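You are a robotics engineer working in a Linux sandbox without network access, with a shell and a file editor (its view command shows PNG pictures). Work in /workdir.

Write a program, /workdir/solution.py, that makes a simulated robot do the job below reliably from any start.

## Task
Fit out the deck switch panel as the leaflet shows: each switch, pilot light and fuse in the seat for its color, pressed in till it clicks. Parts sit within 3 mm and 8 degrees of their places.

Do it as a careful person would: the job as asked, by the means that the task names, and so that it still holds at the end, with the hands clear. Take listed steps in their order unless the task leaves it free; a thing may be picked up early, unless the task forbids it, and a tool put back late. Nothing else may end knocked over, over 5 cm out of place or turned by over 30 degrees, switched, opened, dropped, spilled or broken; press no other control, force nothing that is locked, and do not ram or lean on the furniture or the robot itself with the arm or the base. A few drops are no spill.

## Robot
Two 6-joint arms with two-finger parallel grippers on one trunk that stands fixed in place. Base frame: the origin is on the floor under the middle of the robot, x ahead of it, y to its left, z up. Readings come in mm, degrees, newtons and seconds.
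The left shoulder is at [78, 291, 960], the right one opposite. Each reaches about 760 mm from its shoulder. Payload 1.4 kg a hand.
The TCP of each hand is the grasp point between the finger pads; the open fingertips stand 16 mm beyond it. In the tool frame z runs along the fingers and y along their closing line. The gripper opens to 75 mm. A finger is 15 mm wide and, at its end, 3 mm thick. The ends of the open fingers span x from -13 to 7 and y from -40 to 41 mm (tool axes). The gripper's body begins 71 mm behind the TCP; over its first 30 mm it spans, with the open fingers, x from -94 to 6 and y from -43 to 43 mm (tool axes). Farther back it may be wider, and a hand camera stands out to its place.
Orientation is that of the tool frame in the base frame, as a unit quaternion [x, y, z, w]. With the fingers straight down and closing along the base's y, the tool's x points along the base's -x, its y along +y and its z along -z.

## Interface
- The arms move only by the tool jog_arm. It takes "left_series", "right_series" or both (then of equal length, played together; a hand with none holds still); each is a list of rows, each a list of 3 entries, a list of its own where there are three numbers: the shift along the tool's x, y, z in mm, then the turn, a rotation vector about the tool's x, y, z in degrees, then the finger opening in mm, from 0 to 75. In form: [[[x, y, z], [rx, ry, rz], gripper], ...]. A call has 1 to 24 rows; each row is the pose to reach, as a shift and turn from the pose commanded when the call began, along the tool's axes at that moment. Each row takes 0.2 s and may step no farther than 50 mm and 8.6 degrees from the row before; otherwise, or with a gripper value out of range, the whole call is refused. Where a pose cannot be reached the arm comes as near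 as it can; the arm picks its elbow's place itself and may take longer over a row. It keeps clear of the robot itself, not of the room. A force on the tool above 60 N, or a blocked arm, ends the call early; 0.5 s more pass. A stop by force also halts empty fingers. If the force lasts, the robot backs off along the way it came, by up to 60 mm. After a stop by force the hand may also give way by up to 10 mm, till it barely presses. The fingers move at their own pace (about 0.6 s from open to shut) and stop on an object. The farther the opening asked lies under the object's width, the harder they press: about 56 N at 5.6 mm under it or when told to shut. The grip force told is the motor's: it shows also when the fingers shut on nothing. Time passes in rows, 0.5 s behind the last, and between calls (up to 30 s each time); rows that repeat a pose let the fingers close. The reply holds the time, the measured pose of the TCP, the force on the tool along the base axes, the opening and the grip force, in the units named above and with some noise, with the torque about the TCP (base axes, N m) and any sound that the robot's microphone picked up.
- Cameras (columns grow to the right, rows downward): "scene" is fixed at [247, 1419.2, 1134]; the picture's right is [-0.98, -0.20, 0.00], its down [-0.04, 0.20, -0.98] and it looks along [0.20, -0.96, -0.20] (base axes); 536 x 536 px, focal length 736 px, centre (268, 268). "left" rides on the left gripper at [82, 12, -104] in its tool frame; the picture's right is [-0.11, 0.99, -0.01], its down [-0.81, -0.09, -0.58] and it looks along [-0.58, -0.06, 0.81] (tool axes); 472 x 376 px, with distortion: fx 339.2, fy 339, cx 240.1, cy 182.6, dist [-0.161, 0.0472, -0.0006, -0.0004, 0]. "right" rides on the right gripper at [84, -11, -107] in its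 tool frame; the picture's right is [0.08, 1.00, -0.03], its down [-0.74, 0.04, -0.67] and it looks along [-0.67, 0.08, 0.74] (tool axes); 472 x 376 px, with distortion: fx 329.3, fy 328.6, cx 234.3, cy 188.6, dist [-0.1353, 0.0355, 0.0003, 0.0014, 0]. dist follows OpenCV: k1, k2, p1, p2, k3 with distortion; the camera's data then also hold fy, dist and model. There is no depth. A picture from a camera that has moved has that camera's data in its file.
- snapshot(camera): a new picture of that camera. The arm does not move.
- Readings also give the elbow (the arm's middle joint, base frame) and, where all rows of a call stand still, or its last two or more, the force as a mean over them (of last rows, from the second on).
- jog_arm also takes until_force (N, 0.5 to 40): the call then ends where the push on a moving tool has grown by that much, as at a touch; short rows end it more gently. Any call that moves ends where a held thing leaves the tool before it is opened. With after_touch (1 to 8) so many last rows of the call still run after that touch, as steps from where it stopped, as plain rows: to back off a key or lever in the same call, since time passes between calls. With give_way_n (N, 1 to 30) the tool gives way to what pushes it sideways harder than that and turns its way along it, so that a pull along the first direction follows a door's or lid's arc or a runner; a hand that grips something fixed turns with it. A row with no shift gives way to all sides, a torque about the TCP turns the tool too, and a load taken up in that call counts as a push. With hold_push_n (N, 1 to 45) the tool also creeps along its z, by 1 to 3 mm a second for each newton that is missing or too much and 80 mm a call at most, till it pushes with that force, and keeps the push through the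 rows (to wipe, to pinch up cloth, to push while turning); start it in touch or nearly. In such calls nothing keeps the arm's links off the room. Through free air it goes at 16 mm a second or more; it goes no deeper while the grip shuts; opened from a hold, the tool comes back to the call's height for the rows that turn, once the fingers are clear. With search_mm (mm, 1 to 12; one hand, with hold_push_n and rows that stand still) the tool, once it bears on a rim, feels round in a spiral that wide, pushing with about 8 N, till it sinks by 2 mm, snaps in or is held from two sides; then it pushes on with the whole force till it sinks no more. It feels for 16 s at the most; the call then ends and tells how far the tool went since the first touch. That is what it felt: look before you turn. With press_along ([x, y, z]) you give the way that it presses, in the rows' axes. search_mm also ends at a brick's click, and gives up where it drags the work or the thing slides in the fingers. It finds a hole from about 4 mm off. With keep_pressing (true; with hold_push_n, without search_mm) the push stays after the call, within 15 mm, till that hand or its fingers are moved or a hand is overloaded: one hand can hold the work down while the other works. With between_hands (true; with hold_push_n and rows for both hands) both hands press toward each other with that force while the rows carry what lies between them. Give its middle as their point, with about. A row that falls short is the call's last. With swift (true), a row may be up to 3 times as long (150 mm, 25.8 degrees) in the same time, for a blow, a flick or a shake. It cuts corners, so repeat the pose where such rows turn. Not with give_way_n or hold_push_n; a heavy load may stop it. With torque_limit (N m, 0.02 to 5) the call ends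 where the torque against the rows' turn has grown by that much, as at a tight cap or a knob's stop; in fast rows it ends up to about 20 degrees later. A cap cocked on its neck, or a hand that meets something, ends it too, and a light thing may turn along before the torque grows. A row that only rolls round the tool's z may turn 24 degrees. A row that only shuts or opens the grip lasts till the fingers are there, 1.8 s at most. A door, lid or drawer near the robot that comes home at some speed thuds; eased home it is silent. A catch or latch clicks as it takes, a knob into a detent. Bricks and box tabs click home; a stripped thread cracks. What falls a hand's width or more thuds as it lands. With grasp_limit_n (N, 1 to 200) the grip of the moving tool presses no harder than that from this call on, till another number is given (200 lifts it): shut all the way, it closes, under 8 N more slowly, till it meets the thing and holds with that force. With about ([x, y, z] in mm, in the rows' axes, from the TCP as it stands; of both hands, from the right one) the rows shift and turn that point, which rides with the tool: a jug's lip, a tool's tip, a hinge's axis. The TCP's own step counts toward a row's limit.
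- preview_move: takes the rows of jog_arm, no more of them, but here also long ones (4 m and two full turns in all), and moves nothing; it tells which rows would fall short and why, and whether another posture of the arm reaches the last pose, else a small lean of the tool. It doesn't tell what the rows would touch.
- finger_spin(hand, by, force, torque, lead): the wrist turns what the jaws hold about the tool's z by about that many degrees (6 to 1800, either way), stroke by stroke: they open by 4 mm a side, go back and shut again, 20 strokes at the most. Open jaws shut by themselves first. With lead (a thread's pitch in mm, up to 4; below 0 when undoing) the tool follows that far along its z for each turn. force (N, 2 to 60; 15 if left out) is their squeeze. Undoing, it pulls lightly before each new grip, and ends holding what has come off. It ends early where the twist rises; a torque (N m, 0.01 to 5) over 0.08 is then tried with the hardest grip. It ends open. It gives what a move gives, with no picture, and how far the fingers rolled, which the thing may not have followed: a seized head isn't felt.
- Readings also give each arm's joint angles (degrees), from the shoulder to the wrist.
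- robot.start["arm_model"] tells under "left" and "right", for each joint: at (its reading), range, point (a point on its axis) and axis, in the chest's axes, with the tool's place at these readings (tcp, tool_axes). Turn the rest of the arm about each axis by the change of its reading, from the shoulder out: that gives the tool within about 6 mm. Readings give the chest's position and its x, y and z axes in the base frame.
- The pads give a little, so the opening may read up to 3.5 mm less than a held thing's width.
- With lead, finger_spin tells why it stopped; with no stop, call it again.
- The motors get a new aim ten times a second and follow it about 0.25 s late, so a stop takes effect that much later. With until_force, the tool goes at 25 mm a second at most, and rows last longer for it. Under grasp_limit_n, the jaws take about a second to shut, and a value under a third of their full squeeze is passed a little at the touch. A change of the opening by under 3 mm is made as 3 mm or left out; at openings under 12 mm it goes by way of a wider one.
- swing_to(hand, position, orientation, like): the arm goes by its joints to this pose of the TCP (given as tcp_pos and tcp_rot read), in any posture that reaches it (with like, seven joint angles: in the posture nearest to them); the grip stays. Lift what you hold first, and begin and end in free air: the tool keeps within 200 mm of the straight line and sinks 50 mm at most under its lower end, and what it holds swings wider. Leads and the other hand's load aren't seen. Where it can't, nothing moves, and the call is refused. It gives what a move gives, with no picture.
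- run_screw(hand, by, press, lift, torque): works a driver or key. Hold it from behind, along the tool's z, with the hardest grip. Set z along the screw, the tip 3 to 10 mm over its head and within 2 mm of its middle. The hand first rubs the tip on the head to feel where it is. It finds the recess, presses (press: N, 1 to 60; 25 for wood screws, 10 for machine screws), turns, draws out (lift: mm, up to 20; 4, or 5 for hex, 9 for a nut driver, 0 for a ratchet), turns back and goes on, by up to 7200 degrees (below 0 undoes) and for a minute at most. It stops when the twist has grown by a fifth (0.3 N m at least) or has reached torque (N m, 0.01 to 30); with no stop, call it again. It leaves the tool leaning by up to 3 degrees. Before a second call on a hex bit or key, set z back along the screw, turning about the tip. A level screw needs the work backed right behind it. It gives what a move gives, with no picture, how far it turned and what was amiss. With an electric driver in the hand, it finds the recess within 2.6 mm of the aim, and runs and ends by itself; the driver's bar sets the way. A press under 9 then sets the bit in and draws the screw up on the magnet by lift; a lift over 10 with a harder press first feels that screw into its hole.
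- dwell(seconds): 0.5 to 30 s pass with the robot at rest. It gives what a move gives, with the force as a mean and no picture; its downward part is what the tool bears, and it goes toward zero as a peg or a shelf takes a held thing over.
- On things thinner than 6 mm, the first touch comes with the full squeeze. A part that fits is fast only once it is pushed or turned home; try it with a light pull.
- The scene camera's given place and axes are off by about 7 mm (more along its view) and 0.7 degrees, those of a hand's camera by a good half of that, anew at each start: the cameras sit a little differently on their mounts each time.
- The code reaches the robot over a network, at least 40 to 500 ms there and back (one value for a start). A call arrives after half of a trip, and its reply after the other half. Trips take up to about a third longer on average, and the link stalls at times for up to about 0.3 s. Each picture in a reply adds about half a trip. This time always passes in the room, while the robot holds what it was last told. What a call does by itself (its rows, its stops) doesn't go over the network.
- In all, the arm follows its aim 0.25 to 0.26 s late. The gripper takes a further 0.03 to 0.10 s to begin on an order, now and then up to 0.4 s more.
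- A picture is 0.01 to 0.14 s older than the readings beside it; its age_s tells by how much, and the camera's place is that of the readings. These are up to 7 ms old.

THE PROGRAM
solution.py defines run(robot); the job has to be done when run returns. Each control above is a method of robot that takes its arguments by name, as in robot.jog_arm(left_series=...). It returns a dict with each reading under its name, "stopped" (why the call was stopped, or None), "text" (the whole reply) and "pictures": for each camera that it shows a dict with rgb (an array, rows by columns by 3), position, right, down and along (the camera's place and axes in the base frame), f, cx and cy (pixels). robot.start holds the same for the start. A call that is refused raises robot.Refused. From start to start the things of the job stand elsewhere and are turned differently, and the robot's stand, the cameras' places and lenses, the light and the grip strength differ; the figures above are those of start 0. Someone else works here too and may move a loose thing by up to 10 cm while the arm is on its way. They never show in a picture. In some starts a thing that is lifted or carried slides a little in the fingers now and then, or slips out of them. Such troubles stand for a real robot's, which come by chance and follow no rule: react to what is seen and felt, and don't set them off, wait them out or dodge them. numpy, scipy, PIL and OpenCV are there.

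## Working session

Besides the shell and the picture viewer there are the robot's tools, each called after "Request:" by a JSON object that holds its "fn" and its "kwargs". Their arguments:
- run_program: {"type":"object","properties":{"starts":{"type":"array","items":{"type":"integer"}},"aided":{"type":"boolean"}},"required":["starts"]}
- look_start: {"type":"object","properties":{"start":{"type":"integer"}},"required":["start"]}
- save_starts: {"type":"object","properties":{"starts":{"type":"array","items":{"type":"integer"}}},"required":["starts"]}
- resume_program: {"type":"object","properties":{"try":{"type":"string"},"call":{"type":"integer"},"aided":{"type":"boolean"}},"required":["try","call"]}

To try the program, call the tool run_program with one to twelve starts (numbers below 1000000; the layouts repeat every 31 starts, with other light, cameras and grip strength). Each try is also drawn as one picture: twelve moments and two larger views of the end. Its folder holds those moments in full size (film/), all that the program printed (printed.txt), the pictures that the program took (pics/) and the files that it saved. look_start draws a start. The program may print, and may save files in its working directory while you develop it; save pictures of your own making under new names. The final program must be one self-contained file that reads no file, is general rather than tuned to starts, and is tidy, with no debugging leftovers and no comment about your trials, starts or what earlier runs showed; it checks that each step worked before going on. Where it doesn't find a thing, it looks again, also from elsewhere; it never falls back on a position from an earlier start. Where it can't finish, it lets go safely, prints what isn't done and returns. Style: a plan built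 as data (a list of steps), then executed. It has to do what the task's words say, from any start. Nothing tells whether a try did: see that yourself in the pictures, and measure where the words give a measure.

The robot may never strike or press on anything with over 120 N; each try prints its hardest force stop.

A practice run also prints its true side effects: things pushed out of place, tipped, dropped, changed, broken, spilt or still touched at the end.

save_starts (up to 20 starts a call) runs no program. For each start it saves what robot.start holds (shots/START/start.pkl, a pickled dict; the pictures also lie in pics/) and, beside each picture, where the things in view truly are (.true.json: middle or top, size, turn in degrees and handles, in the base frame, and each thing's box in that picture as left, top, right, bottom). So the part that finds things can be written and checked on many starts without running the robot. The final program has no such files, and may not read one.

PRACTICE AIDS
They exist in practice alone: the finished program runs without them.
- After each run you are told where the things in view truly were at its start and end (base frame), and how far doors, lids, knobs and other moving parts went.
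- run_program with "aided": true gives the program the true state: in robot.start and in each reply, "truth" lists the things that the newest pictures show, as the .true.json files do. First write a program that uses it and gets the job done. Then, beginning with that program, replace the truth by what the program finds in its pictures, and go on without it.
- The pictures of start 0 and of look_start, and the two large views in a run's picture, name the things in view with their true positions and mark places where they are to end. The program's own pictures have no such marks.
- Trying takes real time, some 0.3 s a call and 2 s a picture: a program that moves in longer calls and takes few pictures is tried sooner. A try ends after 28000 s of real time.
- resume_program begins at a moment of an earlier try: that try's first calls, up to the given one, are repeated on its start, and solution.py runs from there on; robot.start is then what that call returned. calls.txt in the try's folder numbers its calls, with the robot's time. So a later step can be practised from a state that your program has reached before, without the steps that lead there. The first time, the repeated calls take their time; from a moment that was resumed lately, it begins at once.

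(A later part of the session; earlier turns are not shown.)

```bash
cd /workdir && cat build.py && cat src/a_base.py src/b_vision.py src/c_shapes.py
```

```text
import glob,sys
exp=sys.argv[1] if len(sys.argv)>1 else None
final=exp=='final'
files=sorted(glob.glob('/workdir/src/[a-z]_*.py'))
if exp and not final: files.append(exp)
if not final: files.append('/workdir/exp/devtail.py')
text=''.join(open(f).read() for f in files)
if final: text=''.join(l for l in text.splitlines(True) if '# DEV' not in l)
open('/workdir/solution.py','w').write(text.rstrip('\n')+'\n')
compile(text,'solution.py','exec')
print(len(text.splitlines()),'lines')
import itertools
from collections import Counter
from collections.abc import Callable
from contextlib import suppress
from dataclasses import dataclass, replace
from functools import cached_property

import cv2
import numpy as np
from scipy.optimize import linear_sum_assignment
from scipy.spatial import ConvexHull
from scipy.spatial.transform import Rotation

# ---------------------------------------------------------------------------
# Rigid motions, as 4 x 4 matrices in mm
# ---------------------------------------------------------------------------

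DEG = np.pi / 180
UP = np.array([0.0, 0.0, 1.0])


def shift(x=0.0, y=0.0, z=0.0):
    pose = np.eye(4)
    pose[:3, 3] = x, y, z
    return pose


def turn(axis, angle):
    """A turn about the x (0), y (1) or z (2) axis."""
    i, j = (axis + 1) % 3, (axis + 2) % 3
    pose = np.eye(4)
    pose[i, i] = pose[j, j] = np.cos(angle)
    pose[j, i] = np.sin(angle)
    pose[i, j] = -pose[j, i]
    return pose


def motion(vector):
    """The pose for six numbers: a shift and a rotation vector."""
    pose = shift(*vector[:3])
    pose[:3, :3] = cv2.Rodrigues(np.array(vector[3:6], float))[0]
    return pose


def motion_vector(pose):
    return np.r_[pose[:3, 3], Rotation.from_matrix(pose[:3, :3]).as_rotvec()]


def gap(start, end, point=(0.0, 0.0, 0.0)):
    """The shift of a point that rides with a pose, and the turn, from `start` to `end`, in the room's axes."""
    return np.r_[moved(end, point) - moved(start, point), motion_vector(end @ inverse(start))[3:]]


def travel(start, end):
    """The length of the way between two poses in mm, with a turn counted as an arc."""
    way = gap(start, end)
    return max(np.linalg.norm(way[:3]), 300 * np.linalg.norm(way[3:]))


def between(start, end, share):
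    """The pose that lies `share` of the way along the straight line from `start` to `end`."""
    return start @ motion(share * motion_vector(inverse(start) @ end))


def sized(scale):
    return np.diag([scale, scale, scale, 1.0])


def inverse(pose):
    return np.linalg.inv(pose)


def moved(pose, points):
    return np.asarray(points, float) @ pose[:3, :3].T + pose[:3, 3]


def upright(x, y, z, yaw):
    return shift(x, y, z) @ turn(2, yaw)


def yaw_of(pose):
    """The heading of a pose, taken from its y axis."""
    return np.arctan2(-pose[0, 1], pose[1, 1])


def unit(vectors):
    return vectors / np.maximum(np.linalg.norm(vectors, axis=-1, keepdims=True), 1e-9)


# ---------------------------------------------------------------------------
# The arms' kinematics
# ---------------------------------------------------------------------------

SIDE = {"left": 1, "right": -1}
JOINT_RANGE = DEG * np.array([[-148, 173], [-88, 118], [2, 175], [-88, 88], [2, 178], [-118, 118]])
UPPER_ARM, FOREARM, WRIST = 264.0, (-60.0, 0.0, 245.0), 74.0
HAND = (44.0, 0.0, 166.4)
LINK_WEIGHTS = ((1, 12.2, (0, 0, 132)), (2, 8.4, (-54, 0, 121)), (3, 4.5, (0, 0, 60)), (4, 9.5, (0, 0, 66)))
USUAL_POSTURE = DEG * np.array([0, 40, 90, 45, 90, 0])


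def arm_foot(hand):
    return np.array([60.0, 300.0 * SIDE[hand], 960.0])


def joint_frames(hand, q):
    """The frames of the six joints and of the TCP."""
    sense = -SIDE[hand]
    links = [shift(*arm_foot(hand)) @ turn(2, sense * q[0]),
             shift(20) @ turn(1, q[1]),
             shift(z=UPPER_ARM) @ turn(1, q[2]),
             shift(*FOREARM) @ turn(1, q[3]),
             shift(z=WRIST) @ turn(0, sense * (q[4] - np.pi / 2)),
             turn(2, sense * q[5]),
             shift(*HAND)]
    return list(itertools.accumulate(links, np.matmul))


def tool_pose(hand, q):
    return joint_frames(hand, q)[-1]


def jacobian(hand, q):
    """The TCP's shift (mm) and turn in the base frame for a radian of each joint."""
    frames = joint_frames(hand, q)
    sense = -SIDE[hand]
    axes = np.array([sign * frame[:3, axis] for frame, axis, sign
                     in zip(frames, (2, 1, 1, 1, 0, 2), (sense, 1, 1, 1, sense, sense))])
    levers = frames[-1][:3, 3] - np.array([frame[:3, 3] for frame in frames[:6]])
    return np.vstack([np.cross(axes, levers).T, axes.T])


def joint_angles(hand, pose):
    """The elbow-up joint angles for a pose, and how many mm the arm could still stretch."""
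    sense = -SIDE[hand]
    wrist = moved(pose, -np.array(HAND)) - arm_foot(hand)
    heading = np.arctan2(wrist[1], wrist[0])
    axes = turn(2, -heading) @ pose
    pitch = np.arctan2(axes[0, 2], axes[2, 2]) % (2 * np.pi)
    out = np.hypot(wrist[0], wrist[1]) - 20 - WRIST * np.sin(pitch)
    high = wrist[2] - WRIST * np.cos(pitch)
    span, forearm = np.hypot(out, high), np.linalg.norm(FOREARM)
    bend = np.arccos(np.clip((span**2 - UPPER_ARM**2 - forearm**2) / (2 * UPPER_ARM * forearm), -1, 1))
    shoulder = np.arctan2(out, high) - np.arctan2(forearm * np.sin(bend), UPPER_ARM + forearm * np.cos(bend))
    elbow = bend + np.arctan2(-FOREARM[0], FOREARM[2])
    q = np.array([sense * heading, shoulder, elbow, pitch - shoulder - elbow,
                  np.pi / 2 - sense * np.arcsin(np.clip(axes[1, 2], -1, 1)),
                  sense * np.arctan2(axes[1, 0], axes[1, 1])])
    return q, UPPER_ARM + forearm - span


def pointing(yaw, lean):
    """Fingers down, leaning by `lean` toward the heading `yaw` and closing level, across it."""
    return turn(2, yaw) @ turn(1, np.pi - lean)


# ---------------------------------------------------------------------------
# Pictures, and fitting the edges of a known shape to them
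# ---------------------------------------------------------------------------

# hue, how far it may stray, and the least saturation
PAINTS = {"red": (5, 21, 0.5), "orange": (26, 15, 0.6), "yellow": (47, 17, 0.6),
          "green": (132, 50, 0.22), "blue": (235, 48, 0.16)}


def hue_gap(first, second):
    return np.abs((first - second + 180) % 360 - 180)


class View:
    """One picture with its lens. Points are given in the camera's own frame."""

    def __init__(self, picture, cast=1.0):
        self.rgb = np.float32(picture["rgb"] / cast)
        self.light = 255 * (self.rgb / 255) ** 2.2
        self.gray = self.light.mean(axis=2)
        self.soft = cv2.GaussianBlur(np.log(self.rgb.mean(axis=2) + 20), (0, 0), 1.0)
        self.lens = np.r_[picture["f"], picture.get("fy", picture["f"]), picture["cx"], picture["cy"],
                          picture.get("dist", np.zeros(5))]
        self.pose = shift(*picture["position"])
        axes = np.array([picture["right"], picture["down"], picture["along"]]).T
        self.pose[:3, :3] = Rotation.from_matrix(axes).as_matrix()
        self.screens = []    # what stands in the way: (solid, pose, margin)
        self.masks = {}

    def project(self, points, lens=None):
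        lens = self.lens if lens is None else lens
        depth = np.maximum(points[..., 2], 1e-3)
        x, y = np.clip(points[..., 0] / depth, -9, 9), np.clip(points[..., 1] / depth, -9, 9)
        r2 = np.minimum(x * x + y * y, 2.0)
        k1, k2, p1, p2, k3 = lens[4:]
        bulge = 1 + r2 * (k1 + r2 * (k2 + r2 * k3))
        u = x * bulge + 2 * p1 * x * y + p2 * (r2 + 2 * x * x)
        v = y * bulge + 2 * p2 * x * y + p1 * (r2 + 2 * y * y)
        return np.stack([u, v], -1) * lens[:2] + lens[2:4]

    def rays(self, pixels):
        bent = (np.array(pixels, float).reshape(-1, 1, 2) - self.lens[2:4]) / self.lens[:2]
        flat = cv2.undistortPoints(bent, np.eye(3), self.lens[4:])
        return np.c_[flat.reshape(-1, 2), np.ones(len(flat))]

    def shows(self, points, solids=(), border=4):
        """Which points are in the picture, and hidden neither by its screens nor by `solids`."""
        pixels = self.project(points)
        size = np.array(self.gray.shape[::-1])
        seen = (points[..., 2] > 10) & ((pixels > border) & (pixels < size - 1 - border)).all(axis=-1)
        for solid, pose, margin in [*self.screens, *solids]:
            seen[seen] = ~solid.hides(pose, points[seen], margin)
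        return seen

    def cover(self, solid, pose, corner, size):
        """The pixels that a body covers, in a window of the picture."""
        points = moved(pose, solid.corners)
        image = np.zeros(size[::-1], np.uint8)
        hull = cv2.convexHull(np.int32(16 * (self.project(points) - corner)))
        return cv2.fillConvexPoly(image, hull, 1, shift=4)

    @cached_property
    def clear(self):
        """The pixels that the screens leave free."""
        rows, columns = self.gray.shape
        grid = np.stack(np.meshgrid(np.arange(1.5, columns, 4), np.arange(1.5, rows, 4)), axis=-1)
        free = self.shows(400 * self.rays(grid), border=0).reshape(grid.shape[:2])
        return np.float32(cv2.resize(np.float32(free), (columns, rows)) > 0.5)

    @cached_property
    def hsv(self):
        return cv2.split(cv2.cvtColor(cv2.GaussianBlur(self.rgb, (0, 0), 0.8), cv2.COLOR_RGB2HSV))

    @cached_property
    def rare(self):
        """The pixels whose tint is not that of any large surface."""
        hue, saturation, _ = self.hsv
        cells = tuple(np.int32(25 + 24 * saturation * np.array([np.cos(hue * DEG), np.sin(hue * DEG)])))
        counts = np.zeros((50, 50), np.float32)
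        np.add.at(counts, cells, 1)
        return cv2.dilate(counts, np.ones((3, 3)))[cells] < 1000

    def mask(self, colour):
        if colour not in self.masks:
            hue, saturation, value = self.hsv
            if colour == "black":
                mask = (value < 0.62 * np.percentile(value[self.clear > 0], 70)) & (saturation * value < 30)
            else:
                middle, stray, least = PAINTS[colour]
                least = np.where(self.rare, min(least, 0.38), least)
                mask = (hue_gap(hue, middle) < stray) & (saturation * np.minimum(value / 45, 1) > least)
            brush = cv2.getStructuringElement(cv2.MORPH_ELLIPSE, (5, 5) if colour == "black" else (15, 15))
            self.masks[colour] = self.clear * cv2.morphologyEx(np.uint8(mask), cv2.MORPH_CLOSE, brush)
        return self.masks[colour]


def sample(image, pixels):
    pixels = np.asarray(pixels, np.float32)
    return cv2.remap(image, pixels[..., 0], pixels[..., 1], cv2.INTER_CUBIC,
                     borderMode=cv2.BORDER_REPLICATE)


def edge_points(start, end, outward, spacing, trim=0.0):
    """Points along a straight edge: rows of place, direction and outward direction."""
    start, end = np.asarray(start, float), np.asarray(end, float)
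    length = np.linalg.norm(end - start)
    count = max(1, int(round((length - 2 * trim) / spacing)))
    along = (trim + (np.arange(count) + 0.5) / count * (length - 2 * trim)) / length
    return np.c_[start + along[:, None] * (end - start),
                 np.tile(np.r_[(end - start) / length, outward], (count, 1))]


class Solid:
    """A convex body, given by its corners."""

    def __init__(self, corners):
        self.corners = np.array(corners, float)
        self.hull = ConvexHull(self.corners)
        self.planes = np.unique(self.hull.equations.round(6), axis=0)
        self.middle = self.corners.mean(axis=0)
        self.edges = []
        for face, neighbours in enumerate(self.hull.neighbors):
            for corner, other in enumerate(neighbours):
                first, second = self.hull.equations[[face, other]]
                if other > face and first[:3] @ second[:3] < 0.999:
                    ends = self.corners[np.delete(self.hull.simplices[face], corner)]
                    self.edges.append((ends, first, second))

    def hides(self, pose, points, margin=0.0):
        """Which points lie behind this body, seen from the origin of their frame."""
        back = inverse(pose)
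        near = self.planes @ back[:, 3] - margin
        far = moved(back, points) @ self.planes[:, :3].T + self.planes[:, 3] - margin
        cut = near / np.where(np.abs(near - far) < 1e-9, 1e-9, near - far)
        enter = np.where(far < near, cut, 0.0).max(axis=1)
        leave = np.where(far >= near, cut, 1.0).min(axis=1)
        return enter < np.minimum(leave, 1.0)

    def outline(self, eye, spacing=1.5, creases=False):
        """Points on the silhouette as seen from `eye`, and on the sharp edges within it."""
        eye = np.r_[eye, 1.0]
        rows = [np.zeros((0, 9))]
        for ends, first, second in self.edges:
            facing = int(first @ eye > 0) + int(second @ eye > 0)
            if facing == 1 or (creases and facing == 2 and first[:3] @ second[:3] < 0.5):
                rows.append(edge_points(*ends, unit(ends.mean(axis=0) - self.middle), spacing))
        return np.vstack(rows)


def block(length, width, low, high):
    return Solid(list(itertools.product((-length / 2, length / 2), (-width / 2, width / 2), (low, high))))


def lathed(*rings):
    """A round body through rings of (diameter, height)."""
    angles = np.arange(28) * 2 * np.pi / 28
    return Solid([(d / 2 * np.cos(a), d / 2 * np.sin(a), z) for d, z in rings for a in angles])


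def find_edges(image, pixels, normals, reach):
    """The offset along each normal to the best edge, and its strength.

    In a one-channel image the edge must get brighter along the normal."""
    steps = np.arange(-reach - 1.5, reach + 1.6, 0.5)
    sideways = normals[:, None, ::-1] * [1, -1]
    line = pixels[:, None] + steps[:, None] * normals[:, None]
    profile = sum(sample(image, line + side * sideways) for side in (-1, 0, 1)) / 3
    slope = (profile[:, 4:] + profile[:, 3:-1] - profile[:, 1:-3] - profile[:, :-4]) / 3
    if slope.ndim == 3:
        slope = np.linalg.norm(slope / np.sqrt(profile.mean(axis=1, keepdims=True).clip(0) + 2), axis=2)
    before, here, after = slope[:, :-2], slope[:, 1:-1], slope[:, 2:]
    offsets = steps[3:-3]
    peaks = np.where((here >= before) & (here > after), np.maximum(here, 0), 0)
    best = np.argmax(peaks * (1 - 0.5 * (offsets / reach) ** 2), axis=1)
    pick = np.arange(len(best)), best
    curve = np.minimum(before[pick] - 2 * here[pick] + after[pick], -1e-6)
    return offsets[best] + 0.25 * np.clip((before[pick] - after[pick]) / curve, -1, 1), peaks[pick]


@dataclass
class Fit:
    values: np.ndarray
    pose: np.ndarray
    seen: int = 0
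    points: np.ndarray = None
    pixels: np.ndarray = None
    normals: np.ndarray = None
    doubt: np.ndarray = None

    @property
    def matched(self):
        return 0 if self.points is None else len(self.points)

    @property
    def share(self):
        return self.matched / max(self.seen, 1)


def fit_edges(view, place, spread, stages, solids=(), start=None):
    """Fit a shape's pose in the camera frame, `place(values)`, to the picture.

    `spread` tells how far each value is expected to be from zero. A stage is
    (outline, image, reach in pixels, least strength of an edge)."""
    spread = np.asarray(spread, float)
    values = np.zeros(len(spread)) if start is None else np.array(start, float)
    prior = np.diag(spread**-2.0)
    fit = Fit(values, place(values))
    for outline, image, reach, least in stages:
        pose = place(values)
        rows = outline(inverse(pose)[:3, 3])
        rows = rows[view.shows(moved(pose, rows[:, :3]), solids)]
        if len(rows) < 8:
            return Fit(values, pose)
        points = rows[:, :3]
        pixels = view.project(moved(pose, points))
        normals = unit(view.project(moved(pose, points + 0.1 * rows[:, 3:6])) - pixels)[:, ::-1] * [1, -1]
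        outward = view.project(moved(pose, points + 0.1 * rows[:, 6:9])) - pixels
        normals *= np.where((normals * outward).sum(axis=1) < 0, -1, 1)[:, None]
        offsets, strength = find_edges(image, pixels, normals, reach)
        found = pixels + offsets[:, None] * normals

        def misses(trial):
            return ((found - view.project(moved(place(trial), points))) * normals).sum(axis=1)

        miss = misses(values)
        slopes = np.stack([(miss - misses(values + step)) / step.sum()
                           for step in np.diag(spread * 1e-3)], axis=1)
        for width in (reach, reach / 2, reach / 3, reach / 4):
            weights = np.clip(strength / least - 1, 0, 1) / (1 + (miss / width) ** 2) ** 2
            information = slopes.T @ (slopes * weights[:, None])
            values = values + np.linalg.solve(information + prior, slopes.T @ (weights * miss) - prior @ values)
            miss = misses(values)
        good = (strength > least) & (np.abs(miss) < 1.0)
        fit = Fit(values, place(values), len(rows), points[good], found[good], normals[good],
                  inverse(information + prior))
        fit.debug = rows, found, good, miss  # DEV
    return fit


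# ---------------------------------------------------------------------------
# Shapes. Panel and parts are given at scale 1; their common scale is measured.
# ---------------------------------------------------------------------------

FINGER_TIP = Solid([(5, 0, 16), (5, 1.3, 16), (-6, 0, 16), (-6, 1.3, 16),
                    (5.5, 0, -8), (5.5, 7, -8), (-25, 0, -8), (-25, 7, -8)])
FINGER_ROOT = Solid([(5.5, 0, -8), (5.5, 7, -8), (-25, 0, -8), (-25, 7, -8),
                     (6, 0, -58), (6, 26, -58), (-88, 0, -58), (-88, 26, -58), (-80, 0, -44)])
PALM = Solid(list(itertools.product((-96, 8), (-64, 64), (-56, -95))))
CAMERA = block(30, 30, -28, 2)
MIRROR = np.diag([1.0, -1.0, 1.0, 1.0])

PITCH = 47.0
COLUMNS = PITCH * (2.5 - np.arange(6))
ROW = {"fuse": 39.87, "light": 0.0, "switch": -46.13}
PANEL_FRONT, PANEL_BACK, PANEL_HALF, PANEL_HEIGHT = -85.0, 73.0, 154.0, 45.0
SWITCH_HOLE, LIGHT_HOLE, CHAMFER = (33.2, 21.3), 10.8, 0.9
HOLDER = block(14.2, 36.1, 0.0, 4.9)
SEAT_PATCH = {"fuse": HOLDER, "light": block(LIGHT_HOLE, LIGHT_HOLE, -1, 0), "switch": block(*SWITCH_HOLE, -1, 0)}
PANEL_BOX = Solid(list(itertools.product((PANEL_FRONT, PANEL_BACK), (-PANEL_HALF, PANEL_HALF), (-PANEL_HEIGHT, 0))))
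PANEL_FOOT = Solid(list(itertools.product((PANEL_FRONT, PANEL_BACK), (-178, 178), (-PANEL_HEIGHT, -37))))

# The block in which the fuses and the lights stand ready
TRAY_LENGTH, TRAY_WIDTH, TRAY_HEIGHT = 243.0, 208.0, 18.3
TRAY = block(TRAY_LENGTH, TRAY_WIDTH, -TRAY_HEIGHT, 0)
TRAY_HOLES = {kind: np.array(list(itertools.product((38.5 * side, 93 * side), (-75.4, 0, 75.4), [0])))
              for kind, side in (("fuse", 1), ("light", -1))}


def hand_solids(tool, opening, margin):
    """The gripper's bodies, for a tool pose in a camera's frame."""
    fingers = [tool @ shift(y=opening / 2), tool @ MIRROR @ shift(y=opening / 2)]
    return ([(FINGER_TIP, finger, margin) for finger in fingers]
            + [(FINGER_ROOT, finger, margin + 0.5) for finger in fingers] + [(PALM, tool, margin)])


def rim(rows, eye):
    """Where the dark of a chamfered hole ends: at the chamfer's foot, or at its lip if that hides it."""
    foot, lip = rows[:, :3] - CHAMFER * UP, rows[:, :3] + CHAMFER * rows[:, 6:9]
    hidden = ((eye - lip) * (UP - rows[:, 6:9])).sum(axis=1) < 0
    return np.c_[np.where(hidden[:, None], lip, foot), rows[:, 3:]]


def seat_outline(kind, eye):
    """The edge of an empty seat's dark patch."""
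    if kind == "fuse":
        return HOLDER.outline(eye, 3.0)
    if kind == "light":
        angles = np.arange(16) * np.pi / 8
        out = np.c_[np.cos(angles), np.sin(angles), 0 * angles]
        return rim(np.c_[out * LIGHT_HOLE / 2, np.cross(UP, out), out], eye)
    half = np.r_[SWITCH_HOLE, 0] / 2
    sides = [(np.array(out), np.cross(UP, out)) for out in ((1, 0, 0), (-1, 0, 0), (0, 1, 0), (0, -1, 0))]
    return rim(np.vstack([edge_points((out - along) * half, (out + along) * half, out, 3.0, 1.0)
                          for out, along in sides]), eye)


def panel_outline(eye, filled=()):
    rows = [np.zeros((0, 9))]
    for kind, column in itertools.product(ROW, range(6)):
        if (kind, column) not in filled:
            middle = np.array([ROW[kind], COLUMNS[column], 0.0])
            rows.append(seat_outline(kind, eye - middle) + np.r_[middle, np.zeros(6)])
    return np.vstack(rows)
```

```bash
cd /workdir && cat src/h_bench.py src/i_cell.py
```

```text
# ---------------------------------------------------------------------------
# The work place, and routes for the parts across it
# ---------------------------------------------------------------------------

PAD = np.array([-1.5, 0.0, 10.0])
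ROOM_TO_GRIP = 16.0
TIP_CLEARANCE = 1.5


@dataclass(eq=False)
class Place:
    """Where a part is or may be put: a seat of the panel (with its column), a hole of the tray, or an open spot."""
    pose: np.ndarray
    column: int = None
    hole: bool = False
    steady: bool = True     # the part stays as it is put there


@dataclass(eq=False)
class Grasp:
    pose: np.ndarray    # the tool in the part's frame
    width: float
    lean: int
    sets_in: bool       # it leaves the part's foot free

    @property
    def cost(self):
        return ((self.lean - 18) / 15) ** 2 + 2 * abs(self.pose[2, 1])


@dataclass
class Leg:
    """One arm takes a part, with the tool at `grasp` in the part's frame, and puts it at `target`."""
    arm: Arm
    grasp: np.ndarray
    width: float
    target: Place
    cost: float


class Bench:
    def __init__(self, panel):
        self.frame, self.scale = upright(*panel[:4]), panel[4]
        self.panel = self.frame @ sized(self.scale)
        self.table = panel[2] - PANEL_HEIGHT * self.scale
        self.cruise = panel[2] + 80
        self.tray = self.panel @ shift(-50, -340, TRAY_HEIGHT - PANEL_HEIGHT)
        self.front = PANEL_FRONT    # how far toward the robot the table is known to reach, in the panel's frame
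        self.parts = []
        self.decoys = []            # what has been looked into during a search
        self.last_seen = self.frame[:3, 3]

    def seat(self, kind, column):
        return Place(self.frame @ shift(*self.scale * np.array([ROW[kind.name], COLUMNS[column], kind.rise])), column, True)

    def holes(self, kind):
        """The seats and the holes of the tray that take a kind of part."""
        return ([self.seat(kind, column) for column in range(6)]
                + [Place(upright(*moved(self.tray, hole), yaw_of(self.tray)), hole=True) for hole in TRAY_HOLES.get(kind.name, ())])

    def add(self, part):
        """List a part that has been found, with the hole that it may stand in."""
        part.sunk, part.column = False, None
        for hole in self.holes(part.kind):
            x, y, z = gap(hole.pose, part.pose)[:3]
            if part.pose[2, 2] > 0.8 and np.hypot(x, y) < 7 and z < -part.kind.foot * part.scale - 3:
                part.sunk, part.column = True, hole.column
        self.parts.append(part)

    def lose(self, part):
        self.parts.remove(part)
        self.last_seen = part.head

    def seated(self):
        return {(part.kind.name, part.column): part for part in self.parts if part.column is not None}

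    def missing(self, kind):
        """The colours of the parts of a kind whose places are not known."""
        return list((Counter(LEAFLET[kind]) - Counter(part.colour for part in self.parts if part.kind is kind)).elements())

    def locate_tray(self):
        """Lay the tray's holes under the parts that stand in it."""
        parts = [part for part in self.parts if part.sunk and part.column is None]

        def misfit(tray):
            misses = [np.linalg.norm(moved(tray, TRAY_HOLES[part.kind.name]) - part.pose[:3, 3], axis=1) for part in parts]
            return sum(min(*miss, 20) for miss in misses) + 0.03 * travel(self.tray, tray)

        self.tray = min((upright(*part.pose[:2, 3], self.tray[2, 3], yaw * DEG) @ sized(self.scale) @ shift(*-hole)
                         for part in parts[:3] for hole in TRAY_HOLES[part.kind.name] for yaw in range(-60, 61)),
                        key=misfit, default=self.tray)

    def off_panel(self, x, y):
        """How far a spot lies outside the panel's outline."""
        x, y, _ = moved(inverse(self.panel), [x, y, 0])
        return self.scale * max(PANEL_FRONT - x, x - PANEL_BACK, abs(y) - PANEL_HALF)

    def off_tray(self, x, y):
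        x, y, _ = moved(inverse(self.tray), [x, y, 0])
        return self.scale * max(abs(x) - TRAY_LENGTH / 2, abs(y) - TRAY_WIDTH / 2)

    def is_on_site(self, x, y):
        """Whether a spot lies on the part of the table that is worked on, short of what stands behind the panel."""
        return self.front - 110 < moved(inverse(self.frame), [x, y, 0])[0] < PANEL_BACK + 40

    def floor(self, x, y):
        """The point at a spot on which a thing would lie."""
        height = self.panel[2, 3] if self.off_panel(x, y) < 0 else self.tray[2, 3] if self.off_tray(x, y) < 0 else self.table
        return np.array([x, y, height])

    def levels(self, x, y):
        """The heights on which a thing near a spot may lie."""
        return {self.floor(x + dx, y + dy)[2] for dx, dy in itertools.product((-12, 12), repeat=2)}

    def screens(self, view, before=None):
        """The parts as screens for a picture: all, or those that are nearer than the part `before`."""
        back = inverse(view.pose)

        def distance(part):
            return np.linalg.norm(moved(back, part.head)) if part else np.inf

        return [(part.kind.hull, back @ part.body, 1.5 if before else 3.0)
                for part in self.parts if distance(part) < distance(before)]

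    def hole_mask(self, view):
        """The pixels of the dark seats and holes."""
        places = [(SEAT_PATCH[kind], self.panel @ shift(ROW[kind], y)) for kind in ROW for y in COLUMNS]
        places += [(SEAT_PATCH["light"], self.tray @ shift(*hole)) for hole in TRAY_HOLES["light"]]
        places = [(patch, inverse(view.pose) @ pose) for patch, pose in places]
        covers = [view.cover(patch, pose, np.zeros(2), view.gray.shape[::-1]) for patch, pose in places if pose[2, 3] > 60]
        return cv2.dilate(sum(covers, np.zeros_like(view.gray)), np.ones((7, 7))) > 0

    def is_clear(self, skin, tool, taken=None, leeway=0.0):
        """Whether a hand with this skin keeps off the table, the panel, the tray and all parts but `taken`."""
        points = moved(tool, skin)
        margins = np.clip(0.04 * np.linalg.norm(skin - PAD, axis=1) - 1, 0, 4)
        if (points[:, 2] < self.table + margins).any():
            return False
        low = points[:, 2] < self.panel[2, 3] + 45
        obstacles = [(PANEL_BOX, self.panel, 0.0), (PANEL_FOOT, self.panel, 0.0), (TRAY, self.tray, 0.0)]
        obstacles += [(part.kind.hull, part.body, 1.5) for part in self.parts
                      if part is not taken and np.linalg.norm(points - part.head, axis=1).min() < 45]
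        for solid, pose, least in obstacles:
            distances = (moved(inverse(pose), points[low]) @ solid.planes[:, :3].T + solid.planes[:, 3]).max(axis=1)
            if (distances < np.maximum(margins[low], least) + leeway).any():
                return False
        return True

    def free_spots(self, taken, count=8):
        """Spots of bare table, no nearer to its edge than the parts stood at first."""
        def room(spot):
            others = [np.hypot(*(part.head - spot)[:2]) for part in self.parts if part is not taken]
            return min(self.off_panel(*spot[:2]) + 5, self.off_tray(*spot[:2]) + 15, 110, *others)

        grid = itertools.product(np.arange(self.front, 0, 20), range(-500, 501, 20), [-PANEL_HEIGHT * self.scale])
        spots = [spot for spot in moved(self.frame, list(grid)) if abs(spot[1]) < 400 and room(spot) > 50]
        chosen = []
        for spot in sorted(spots, key=lambda spot: 0.3 * spot[0] - room(spot)):
            if all(np.linalg.norm(spot - other) > 70 for other in chosen):
                chosen.append(spot)
        return chosen[:count]

    def open_places(self, part, attitudes, steady=True):
        return [Place(part.resting(spot, turn(2, yaw * DEG) @ attitude), steady=steady)
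                for spot, attitude, yaw in itertools.product(self.free_spots(part), attitudes, range(0, 360, 30))]

    def stops(self, part):
        """Where a part may be put down on its way: in seats of another colour, which hold it loosely, or on the table."""
        kind = part.kind
        seats = [self.seat(kind, column) for column, colour in enumerate(LEAFLET[kind])
                 if kind is not SWITCH and colour != part.colour and (kind.name, column) not in self.seated()]
        return seats + self.open_places(part, [turn(axis, tilt * DEG) for axis, tilt in kind.rests if part.fallen or not tilt])


def levelled(tool):
    """The tool turned about its pads till it closes level. In closing, the fingers turn a part into line with them."""
    return shift(*moved(tool, PAD)) @ pointing(yaw_of(tool), np.arctan2(-tool[2, 0], -tool[2, 2])) @ shift(*-PAD)


def setting_grasps(part):
    """Grasps on a part's head. On a part that lies, the fingertips stay off the floor."""
    for (heading, width), lean in itertools.product(part.kind.grips.items(), range(8, 57, 2)):
        tool, about = pointing(0, lean * DEG), turn(2, heading * DEG)
        tips, ahead = moved(tool, FINGER_TIP.corners), -moved(tool, PAD)[0]
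        if part.fallen:
            flank = part.scale * (part.kind.hull.corners @ about[:3, 0]).max()
            ahead = min(ahead, flank - TIP_CLEARANCE - tips[:, 0].max())
        pose = about @ shift(ahead, 0, part.kind.tips * part.scale - tips[:, 2].min()) @ tool
        yield Grasp(pose, width * part.scale, lean, True)


def fetching_grasps(part):
    """Grasps across a fallen part, as it lies."""
    corners, waist = moved(part.body, part.kind.hull.corners), moved(part.body, part.kind.waist * UP)
    for axis, sense, lean in itertools.product(part.pose[:3, :3].T, (1, -1), range(-36, 55, 6)):
        if abs(axis[2]) < 0.6:
            x, y, z = sense * axis
            tool = turn(2, np.arctan2(-x, y)) @ turn(0, np.arcsin(z)) @ pointing(0, lean * DEG)
            span = (corners - waist) @ axis
            tool[:3, 3] = waist + axis * (span.min() + span.max()) / 2 - moved(tool, PAD)
            tool[2, 3] += max(corners[:, 2].min() + TIP_CLEARANCE - moved(levelled(tool), FINGER_TIP.corners)[:, 2].min(), 0)
            yield Grasp(inverse(part.pose) @ tool, np.ptp(span), lean, False)


def route_cost(legs):
    return sum(leg.cost for leg in legs)


class Router:
    """Finds the way of a part to its seat. Where no arm has both in reach with one grasp, it is put down between.

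    A rough router also allows grasps that meet the part askew."""

    def __init__(self, bench, arms, part, rough=False):
        self.bench, self.arms, self.part = bench, arms, part
        under_floor = bench.floor(*part.head[:2])[2] - moved(part.body, part.kind.hull.corners)[:, 2].min()
        self.start = Place(shift(z=np.clip(under_floor, 0, 3) * part.fallen) @ part.pose)
        self.grasps = [*setting_grasps(part), *(fetching_grasps(part) if part.fallen else ())]
        self.most_roll = 0.55 if rough else 0.18
        skews = (-20, 0, 20) if rough and not part.fallen else (0,)
        self.twists = np.array([turn(2, (angle + skew) * DEG) for angle in range(0, 360, part.kind.symmetry) for skew in skews])
        self.skins = {(arm, width): arm.skin(width + ROOM_TO_GRIP)
                      for arm in arms for width in {grasp.width for grasp in self.grasps}}
        self.known = {}

    def hold(self, place, arm, grasp):
        """The easiest way round for an arm to have a grasp at a place: its cost and the part's twist."""
        options = []
        for twist, tool in zip(self.twists, place.pose @ self.twists @ grasp.pose):
            roll = abs(tool[2, 1])
            if roll < self.most_roll and tool[2, 2] < -0.5:
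                tool = levelled(tool)
                if (spare := arm.spare(shift(z=18) @ tool)) >= 0:
                    options.append((12 / (spare + 6) + joint_angles(arm.hand, tool)[0][5] ** 2 / 2 + 5 * roll, twist, tool))
        leeway = 0 if place is self.start or place.hole else 10
        for cost, twist, tool in sorted(options, key=lambda option: option[0]):
            if self.bench.is_clear(self.skins[arm, grasp.width], tool, self.part, leeway):
                return cost, twist
        return None

    def holds(self, place):
        if place not in self.known:
            self.known[place] = {(arm, grasp): hold for arm, grasp in itertools.product(self.arms, self.grasps)
                                 if (grasp.sets_in or not place.hole) and (hold := self.hold(place, arm, grasp))}
        return self.known[place]

    def leg(self, source, target):
        takes, puts = self.holds(source), self.holds(target)

        def cost(way):
            return 4 + takes[way][0] + puts[way][0] + way[1].cost

        way = min((way for way in takes if way in puts), key=cost, default=None)
        if way is None:
            return None
        (arm, grasp), take, put = way, takes[way][1], puts[way][1]
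        return Leg(arm, take @ grasp.pose, grasp.width, replace(target, pose=target.pose @ put @ take.T), cost(way))

    def cheapest(self, source, onward):
        """The cheapest route from a place, given the routes onward from others."""
        routes = [[leg, *rest] for target, rest in onward.items() if (leg := self.leg(source, target))]
        return min(routes, key=route_cost, default=None)

    def route(self, goal):
        """The cheapest list of legs to the goal, worked out backward from it."""
        onward, stops = {goal: []}, self.bench.stops(self.part)
        best = self.cheapest(self.start, onward)
        for count in range(2, 6):
            if best and (route_cost(best) < 5 * count or len(best) < count - 1):
                break
            onward.update({stop: legs for stop in stops if (legs := self.cheapest(stop, onward))})
            best = self.cheapest(self.start, onward)
        return best

    def way_out(self):
        """A leg that takes an awkward part to an open spot. One that has fallen is set down aslant, to tip over."""
        pose = self.part.pose
        tipped = [pose @ turn(axis, angle * DEG) for axis in range(3) for angle in (-65, 65) if abs(pose[2, axis]) < 0.6]
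        places = self.bench.open_places(self.part, tipped if self.part.fallen else [pose], steady=False)
        return self.cheapest(self.start, dict.fromkeys(places, ()))


# ---------------------------------------------------------------------------
# Looking the work over
# ---------------------------------------------------------------------------

PANEL_GREY = np.array([0.975, 1.0, 1.025])
STOCK_SIDE = {FUSE: "right", LIGHT: "right", SWITCH: "left"}
# x, y (for the left arm; mirrored for the right), height over the table, lean
LOOKOUTS = ((340, 420, 180, 0), (470, 450, 160, 10), (560, 400, 140, 26), (470, 330, 160, 8),
            (570, 290, 140, 26), (470, 200, 160, 10), (340, 180, 180, 0), (340, 300, 180, 0))


def is_parked(arm):
    return np.linalg.norm(gap(arm.tool, arm.rest)[:3]) < 30


def park(arm):
    if not is_parked(arm):
        arm.swing(arm.q)
        arm.move(arm.rest, 35)


def tour(arm, panel, count=18):
    """Views of the panel from postures that differ as much as they can."""
    frame, poses = upright(*panel[:4]), []
    for x, y, z, yaw, lean in itertools.product((-140, -90, -40, 10), (-140, -70, 0, 70, 140), (50, 80),
                                                range(-75, 76, 25), (0, 15, 30, 42)):
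        pose = frame @ shift(x, y, z) @ pointing(yaw * DEG, lean * DEG)
        sight = unit(moved(inverse(pose), frame[:3, 3]) - arm.camera[:3, 3])
        if sight @ [-0.45, 0, 0.893] > 0.96 and arm.spare(pose) > 12:
            poses.append(pose)
    postures = np.array([joint_angles(arm.hand, pose)[0] for pose in poses])
    postures = (postures - postures.mean(axis=0)) / postures.std(axis=0)
    chosen = [np.linalg.norm(postures, axis=1).argmin()]
    while len(chosen) < count:
        chosen.append(np.linalg.norm(postures[:, None] - postures[chosen], axis=2).min(axis=1).argmax())
    return [poses[number] for number in chosen]


def find_panel(arm, guess):
    """Look, from one place after another, till all six columns of the panel are in the picture."""
    guess = np.array(guess, float)
    for x, y in ((0, 0), (10, 25), (-30, -25), (0, 70), (0, -70), (-60, 40), (-60, -40), (-20, 120), (-20, -120)):
        pose = shift(guess[0] - 70 + x, guess[1] + 25 * SIDE[arm.hand] + y, guess[2] + 115)
        arm.move(within_reach(arm, pose @ pointing(-10 * DEG * SIDE[arm.hand], 20 * DEG), 12))
        view = arm.look(5)
        fit, columns = search_panel(view, guess[2])
        trace("search", columns)  # DEV
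        if columns == 6:
            return view, fit
        if fit:
            guess[:2] = (view.pose @ fit.pose)[:2, 3]
    raise Setback("the panel was not found")


def within_reach(arm, pose, spare=0.0):
    """The pose, drawn in toward the arm's foot as far as needed."""
    inward = unit((arm_foot(arm.hand) - moved(pose, -np.array(HAND))) * [1, 1, 0])
    for distance in range(0, 200, 3):
        if arm.spare(shift(*distance * inward) @ pose) >= spare:
            return shift(*distance * inward) @ pose
    return pose


def measure_up(arms):
    """Find the panel and calibrate both hands and their cameras on it."""
    sightings, panel = [], None
    for arm in arms:
        arm.swing(arm.model.readings_at(arm.rest))
    for arm in arms:
        view, fit = find_panel(arm, (555, 80, 785) if panel is None else panel[:3])
        if panel is None:
            pose = view.pose @ fit.pose
            panel = np.r_[pose[:3, 3], yaw_of(pose), np.linalg.norm(pose[:3, 0])]
        tints = []
        for pose in [None] + tour(arm, panel):
            if pose is not None:
                arm.move(pose, 35)
                rough = len(tints) < 5
                view = arm.look(5 if rough else 3)
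                offsets = itertools.product((-12, 0, 12) if rough else (0,), repeat=2)
                fit = max((fit_panel(view, Bench(panel).panel @ shift(*offset), (14, 10, 6, 4, 2, 2))
                           for offset in offsets), key=lambda fit: fit.matched - 0.5 * fit.seen)
            if fit.share > 0.75 and fit.matched > 80:
                sightings.append(Sighting(arm.hand, view, fit))
                tints.append(panel_tint(view, fit))
                models, panel = calibrate(sightings, {each.hand: each.model for each in arms}, panel, 2 + len(tints) // 12)
                for each in arms:
                    each.model = models[each.hand]
        park(arm)
        if len(tints) < 8:
            raise Setback("the panel was not seen well enough")
        arm.cast = np.median(tints, axis=0) / PANEL_GREY
    trace("panel", panel, len(sightings), "chi", np.percentile([np.linalg.norm(x.misfit(models[x.hand], panel)) for x in sightings], [50, 90, 100]))  # DEV
    save_state(panel, arms)  # DEV
    return Bench(panel)


def parts_in(view, bench, kind):
    """The parts of a kind that a picture shows standing ready."""
    found, height = [], bench.tray[2, 3]
    for colour in dict.fromkeys(LEAFLET[kind]):
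        sample_part = Part(kind, colour, bench.scale, doubt=spreads(5, 5, 1.5, 0.3, 0.3, 8), sunk=kind is not SWITCH)
        finish, level = ("black", height - 5) if kind is SWITCH else (colour, height + kind.top / 2)
        for x, y in blobs(view, view.mask(finish), level):
            if bench.off_panel(x, y) < 12 or np.linalg.norm(view.pose[:3, 3] - [x, y, height]) > 400:
                continue
            poses = [upright(x, y, height, yaw * DEG) for yaw in range(0, kind.symmetry, 15)]
            rough = best_match(view, sample_part, poses, 12)
            if rough.merit < 0.55:
                continue
            part, share = max((fit_part(view, replace(rough, pose=rough.pose @ turn(2, angle * DEG)))
                               for angle in ((0,) if kind is LIGHT else (0, -12, 12))), key=lambda result: result[1])
            part.merit = share * match_patches(view, part, inverse(view.pose) @ part.body, 1)[0]
            name, part.hue = paint_seen(view, part)
            if share > 0.7 and part.merit > 0.5 and name == colour:
                found.append(part)
    return found


def share_out(parts, colours):
    """Give the parts the colours that are to be found, so that their hues fit best on the whole."""
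    def misfit(part, colour):
        if part.hue is None or colour not in PAINTS:
            return 0 if colour == part.colour else 9
        return min(hue_gap(part.hue, PAINTS[colour][0]) / PAINTS[colour][1], 3) ** 2

    misfits = np.reshape([misfit(part, colour) for part in parts for colour in colours], (len(parts), len(colours)))
    pairs = zip(*linear_sum_assignment(misfits - np.reshape([part.merit for part in parts], (-1, 1))))
    return [replace(parts[i], colour=colours[j]) for i, j in pairs if misfits[i, j] < 1]


def survey(arm, bench, kinds, round_number):
    """Look over an arm's side of the table, in each round from other places, and list the parts that stand there."""
    arm.grip, found, distinct = 75.0, [], []
    aside = 30 * min(round_number, 1) * np.array([np.cos(2.4 * round_number), np.sin(2.4 * round_number)])
    for x, y, height, lean in LOOKOUTS:
        pose = shift(x + aside[0], y * SIDE[arm.hand] + aside[1], bench.table + height) @ pointing(0, lean * DEG)
        arm.move(within_reach(arm, pose, 8), 35)
        view = arm.look(3)
        for kind in kinds:
            found += parts_in(view, bench, kind)
    bench.parts = [part for part in bench.parts if part.kind not in kinds or part.column is not None or part.fallen]
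    for part in sorted(found, key=lambda part: -part.merit):
        if not any(part.overlaps(other) for other in bench.parts + distinct):
            hues = [other.hue for other in found if part.overlaps(other) and other.hue is not None]
            distinct.append(part if part.hue is None else replace(part, hue=np.median(hues)))
    for kind in kinds:
        bench.parts += share_out([part for part in distinct if part.kind is kind], bench.missing(kind))
        trace("  found", kind.name, len(distinct), [(p.colour, p.hue and round(p.hue), *p.pose[:2, 3].round(), round(float(p.merit), 2)) for p in bench.parts if p.kind is kind], "missing", bench.missing(kind))  # DEV
    bench.locate_tray()
```

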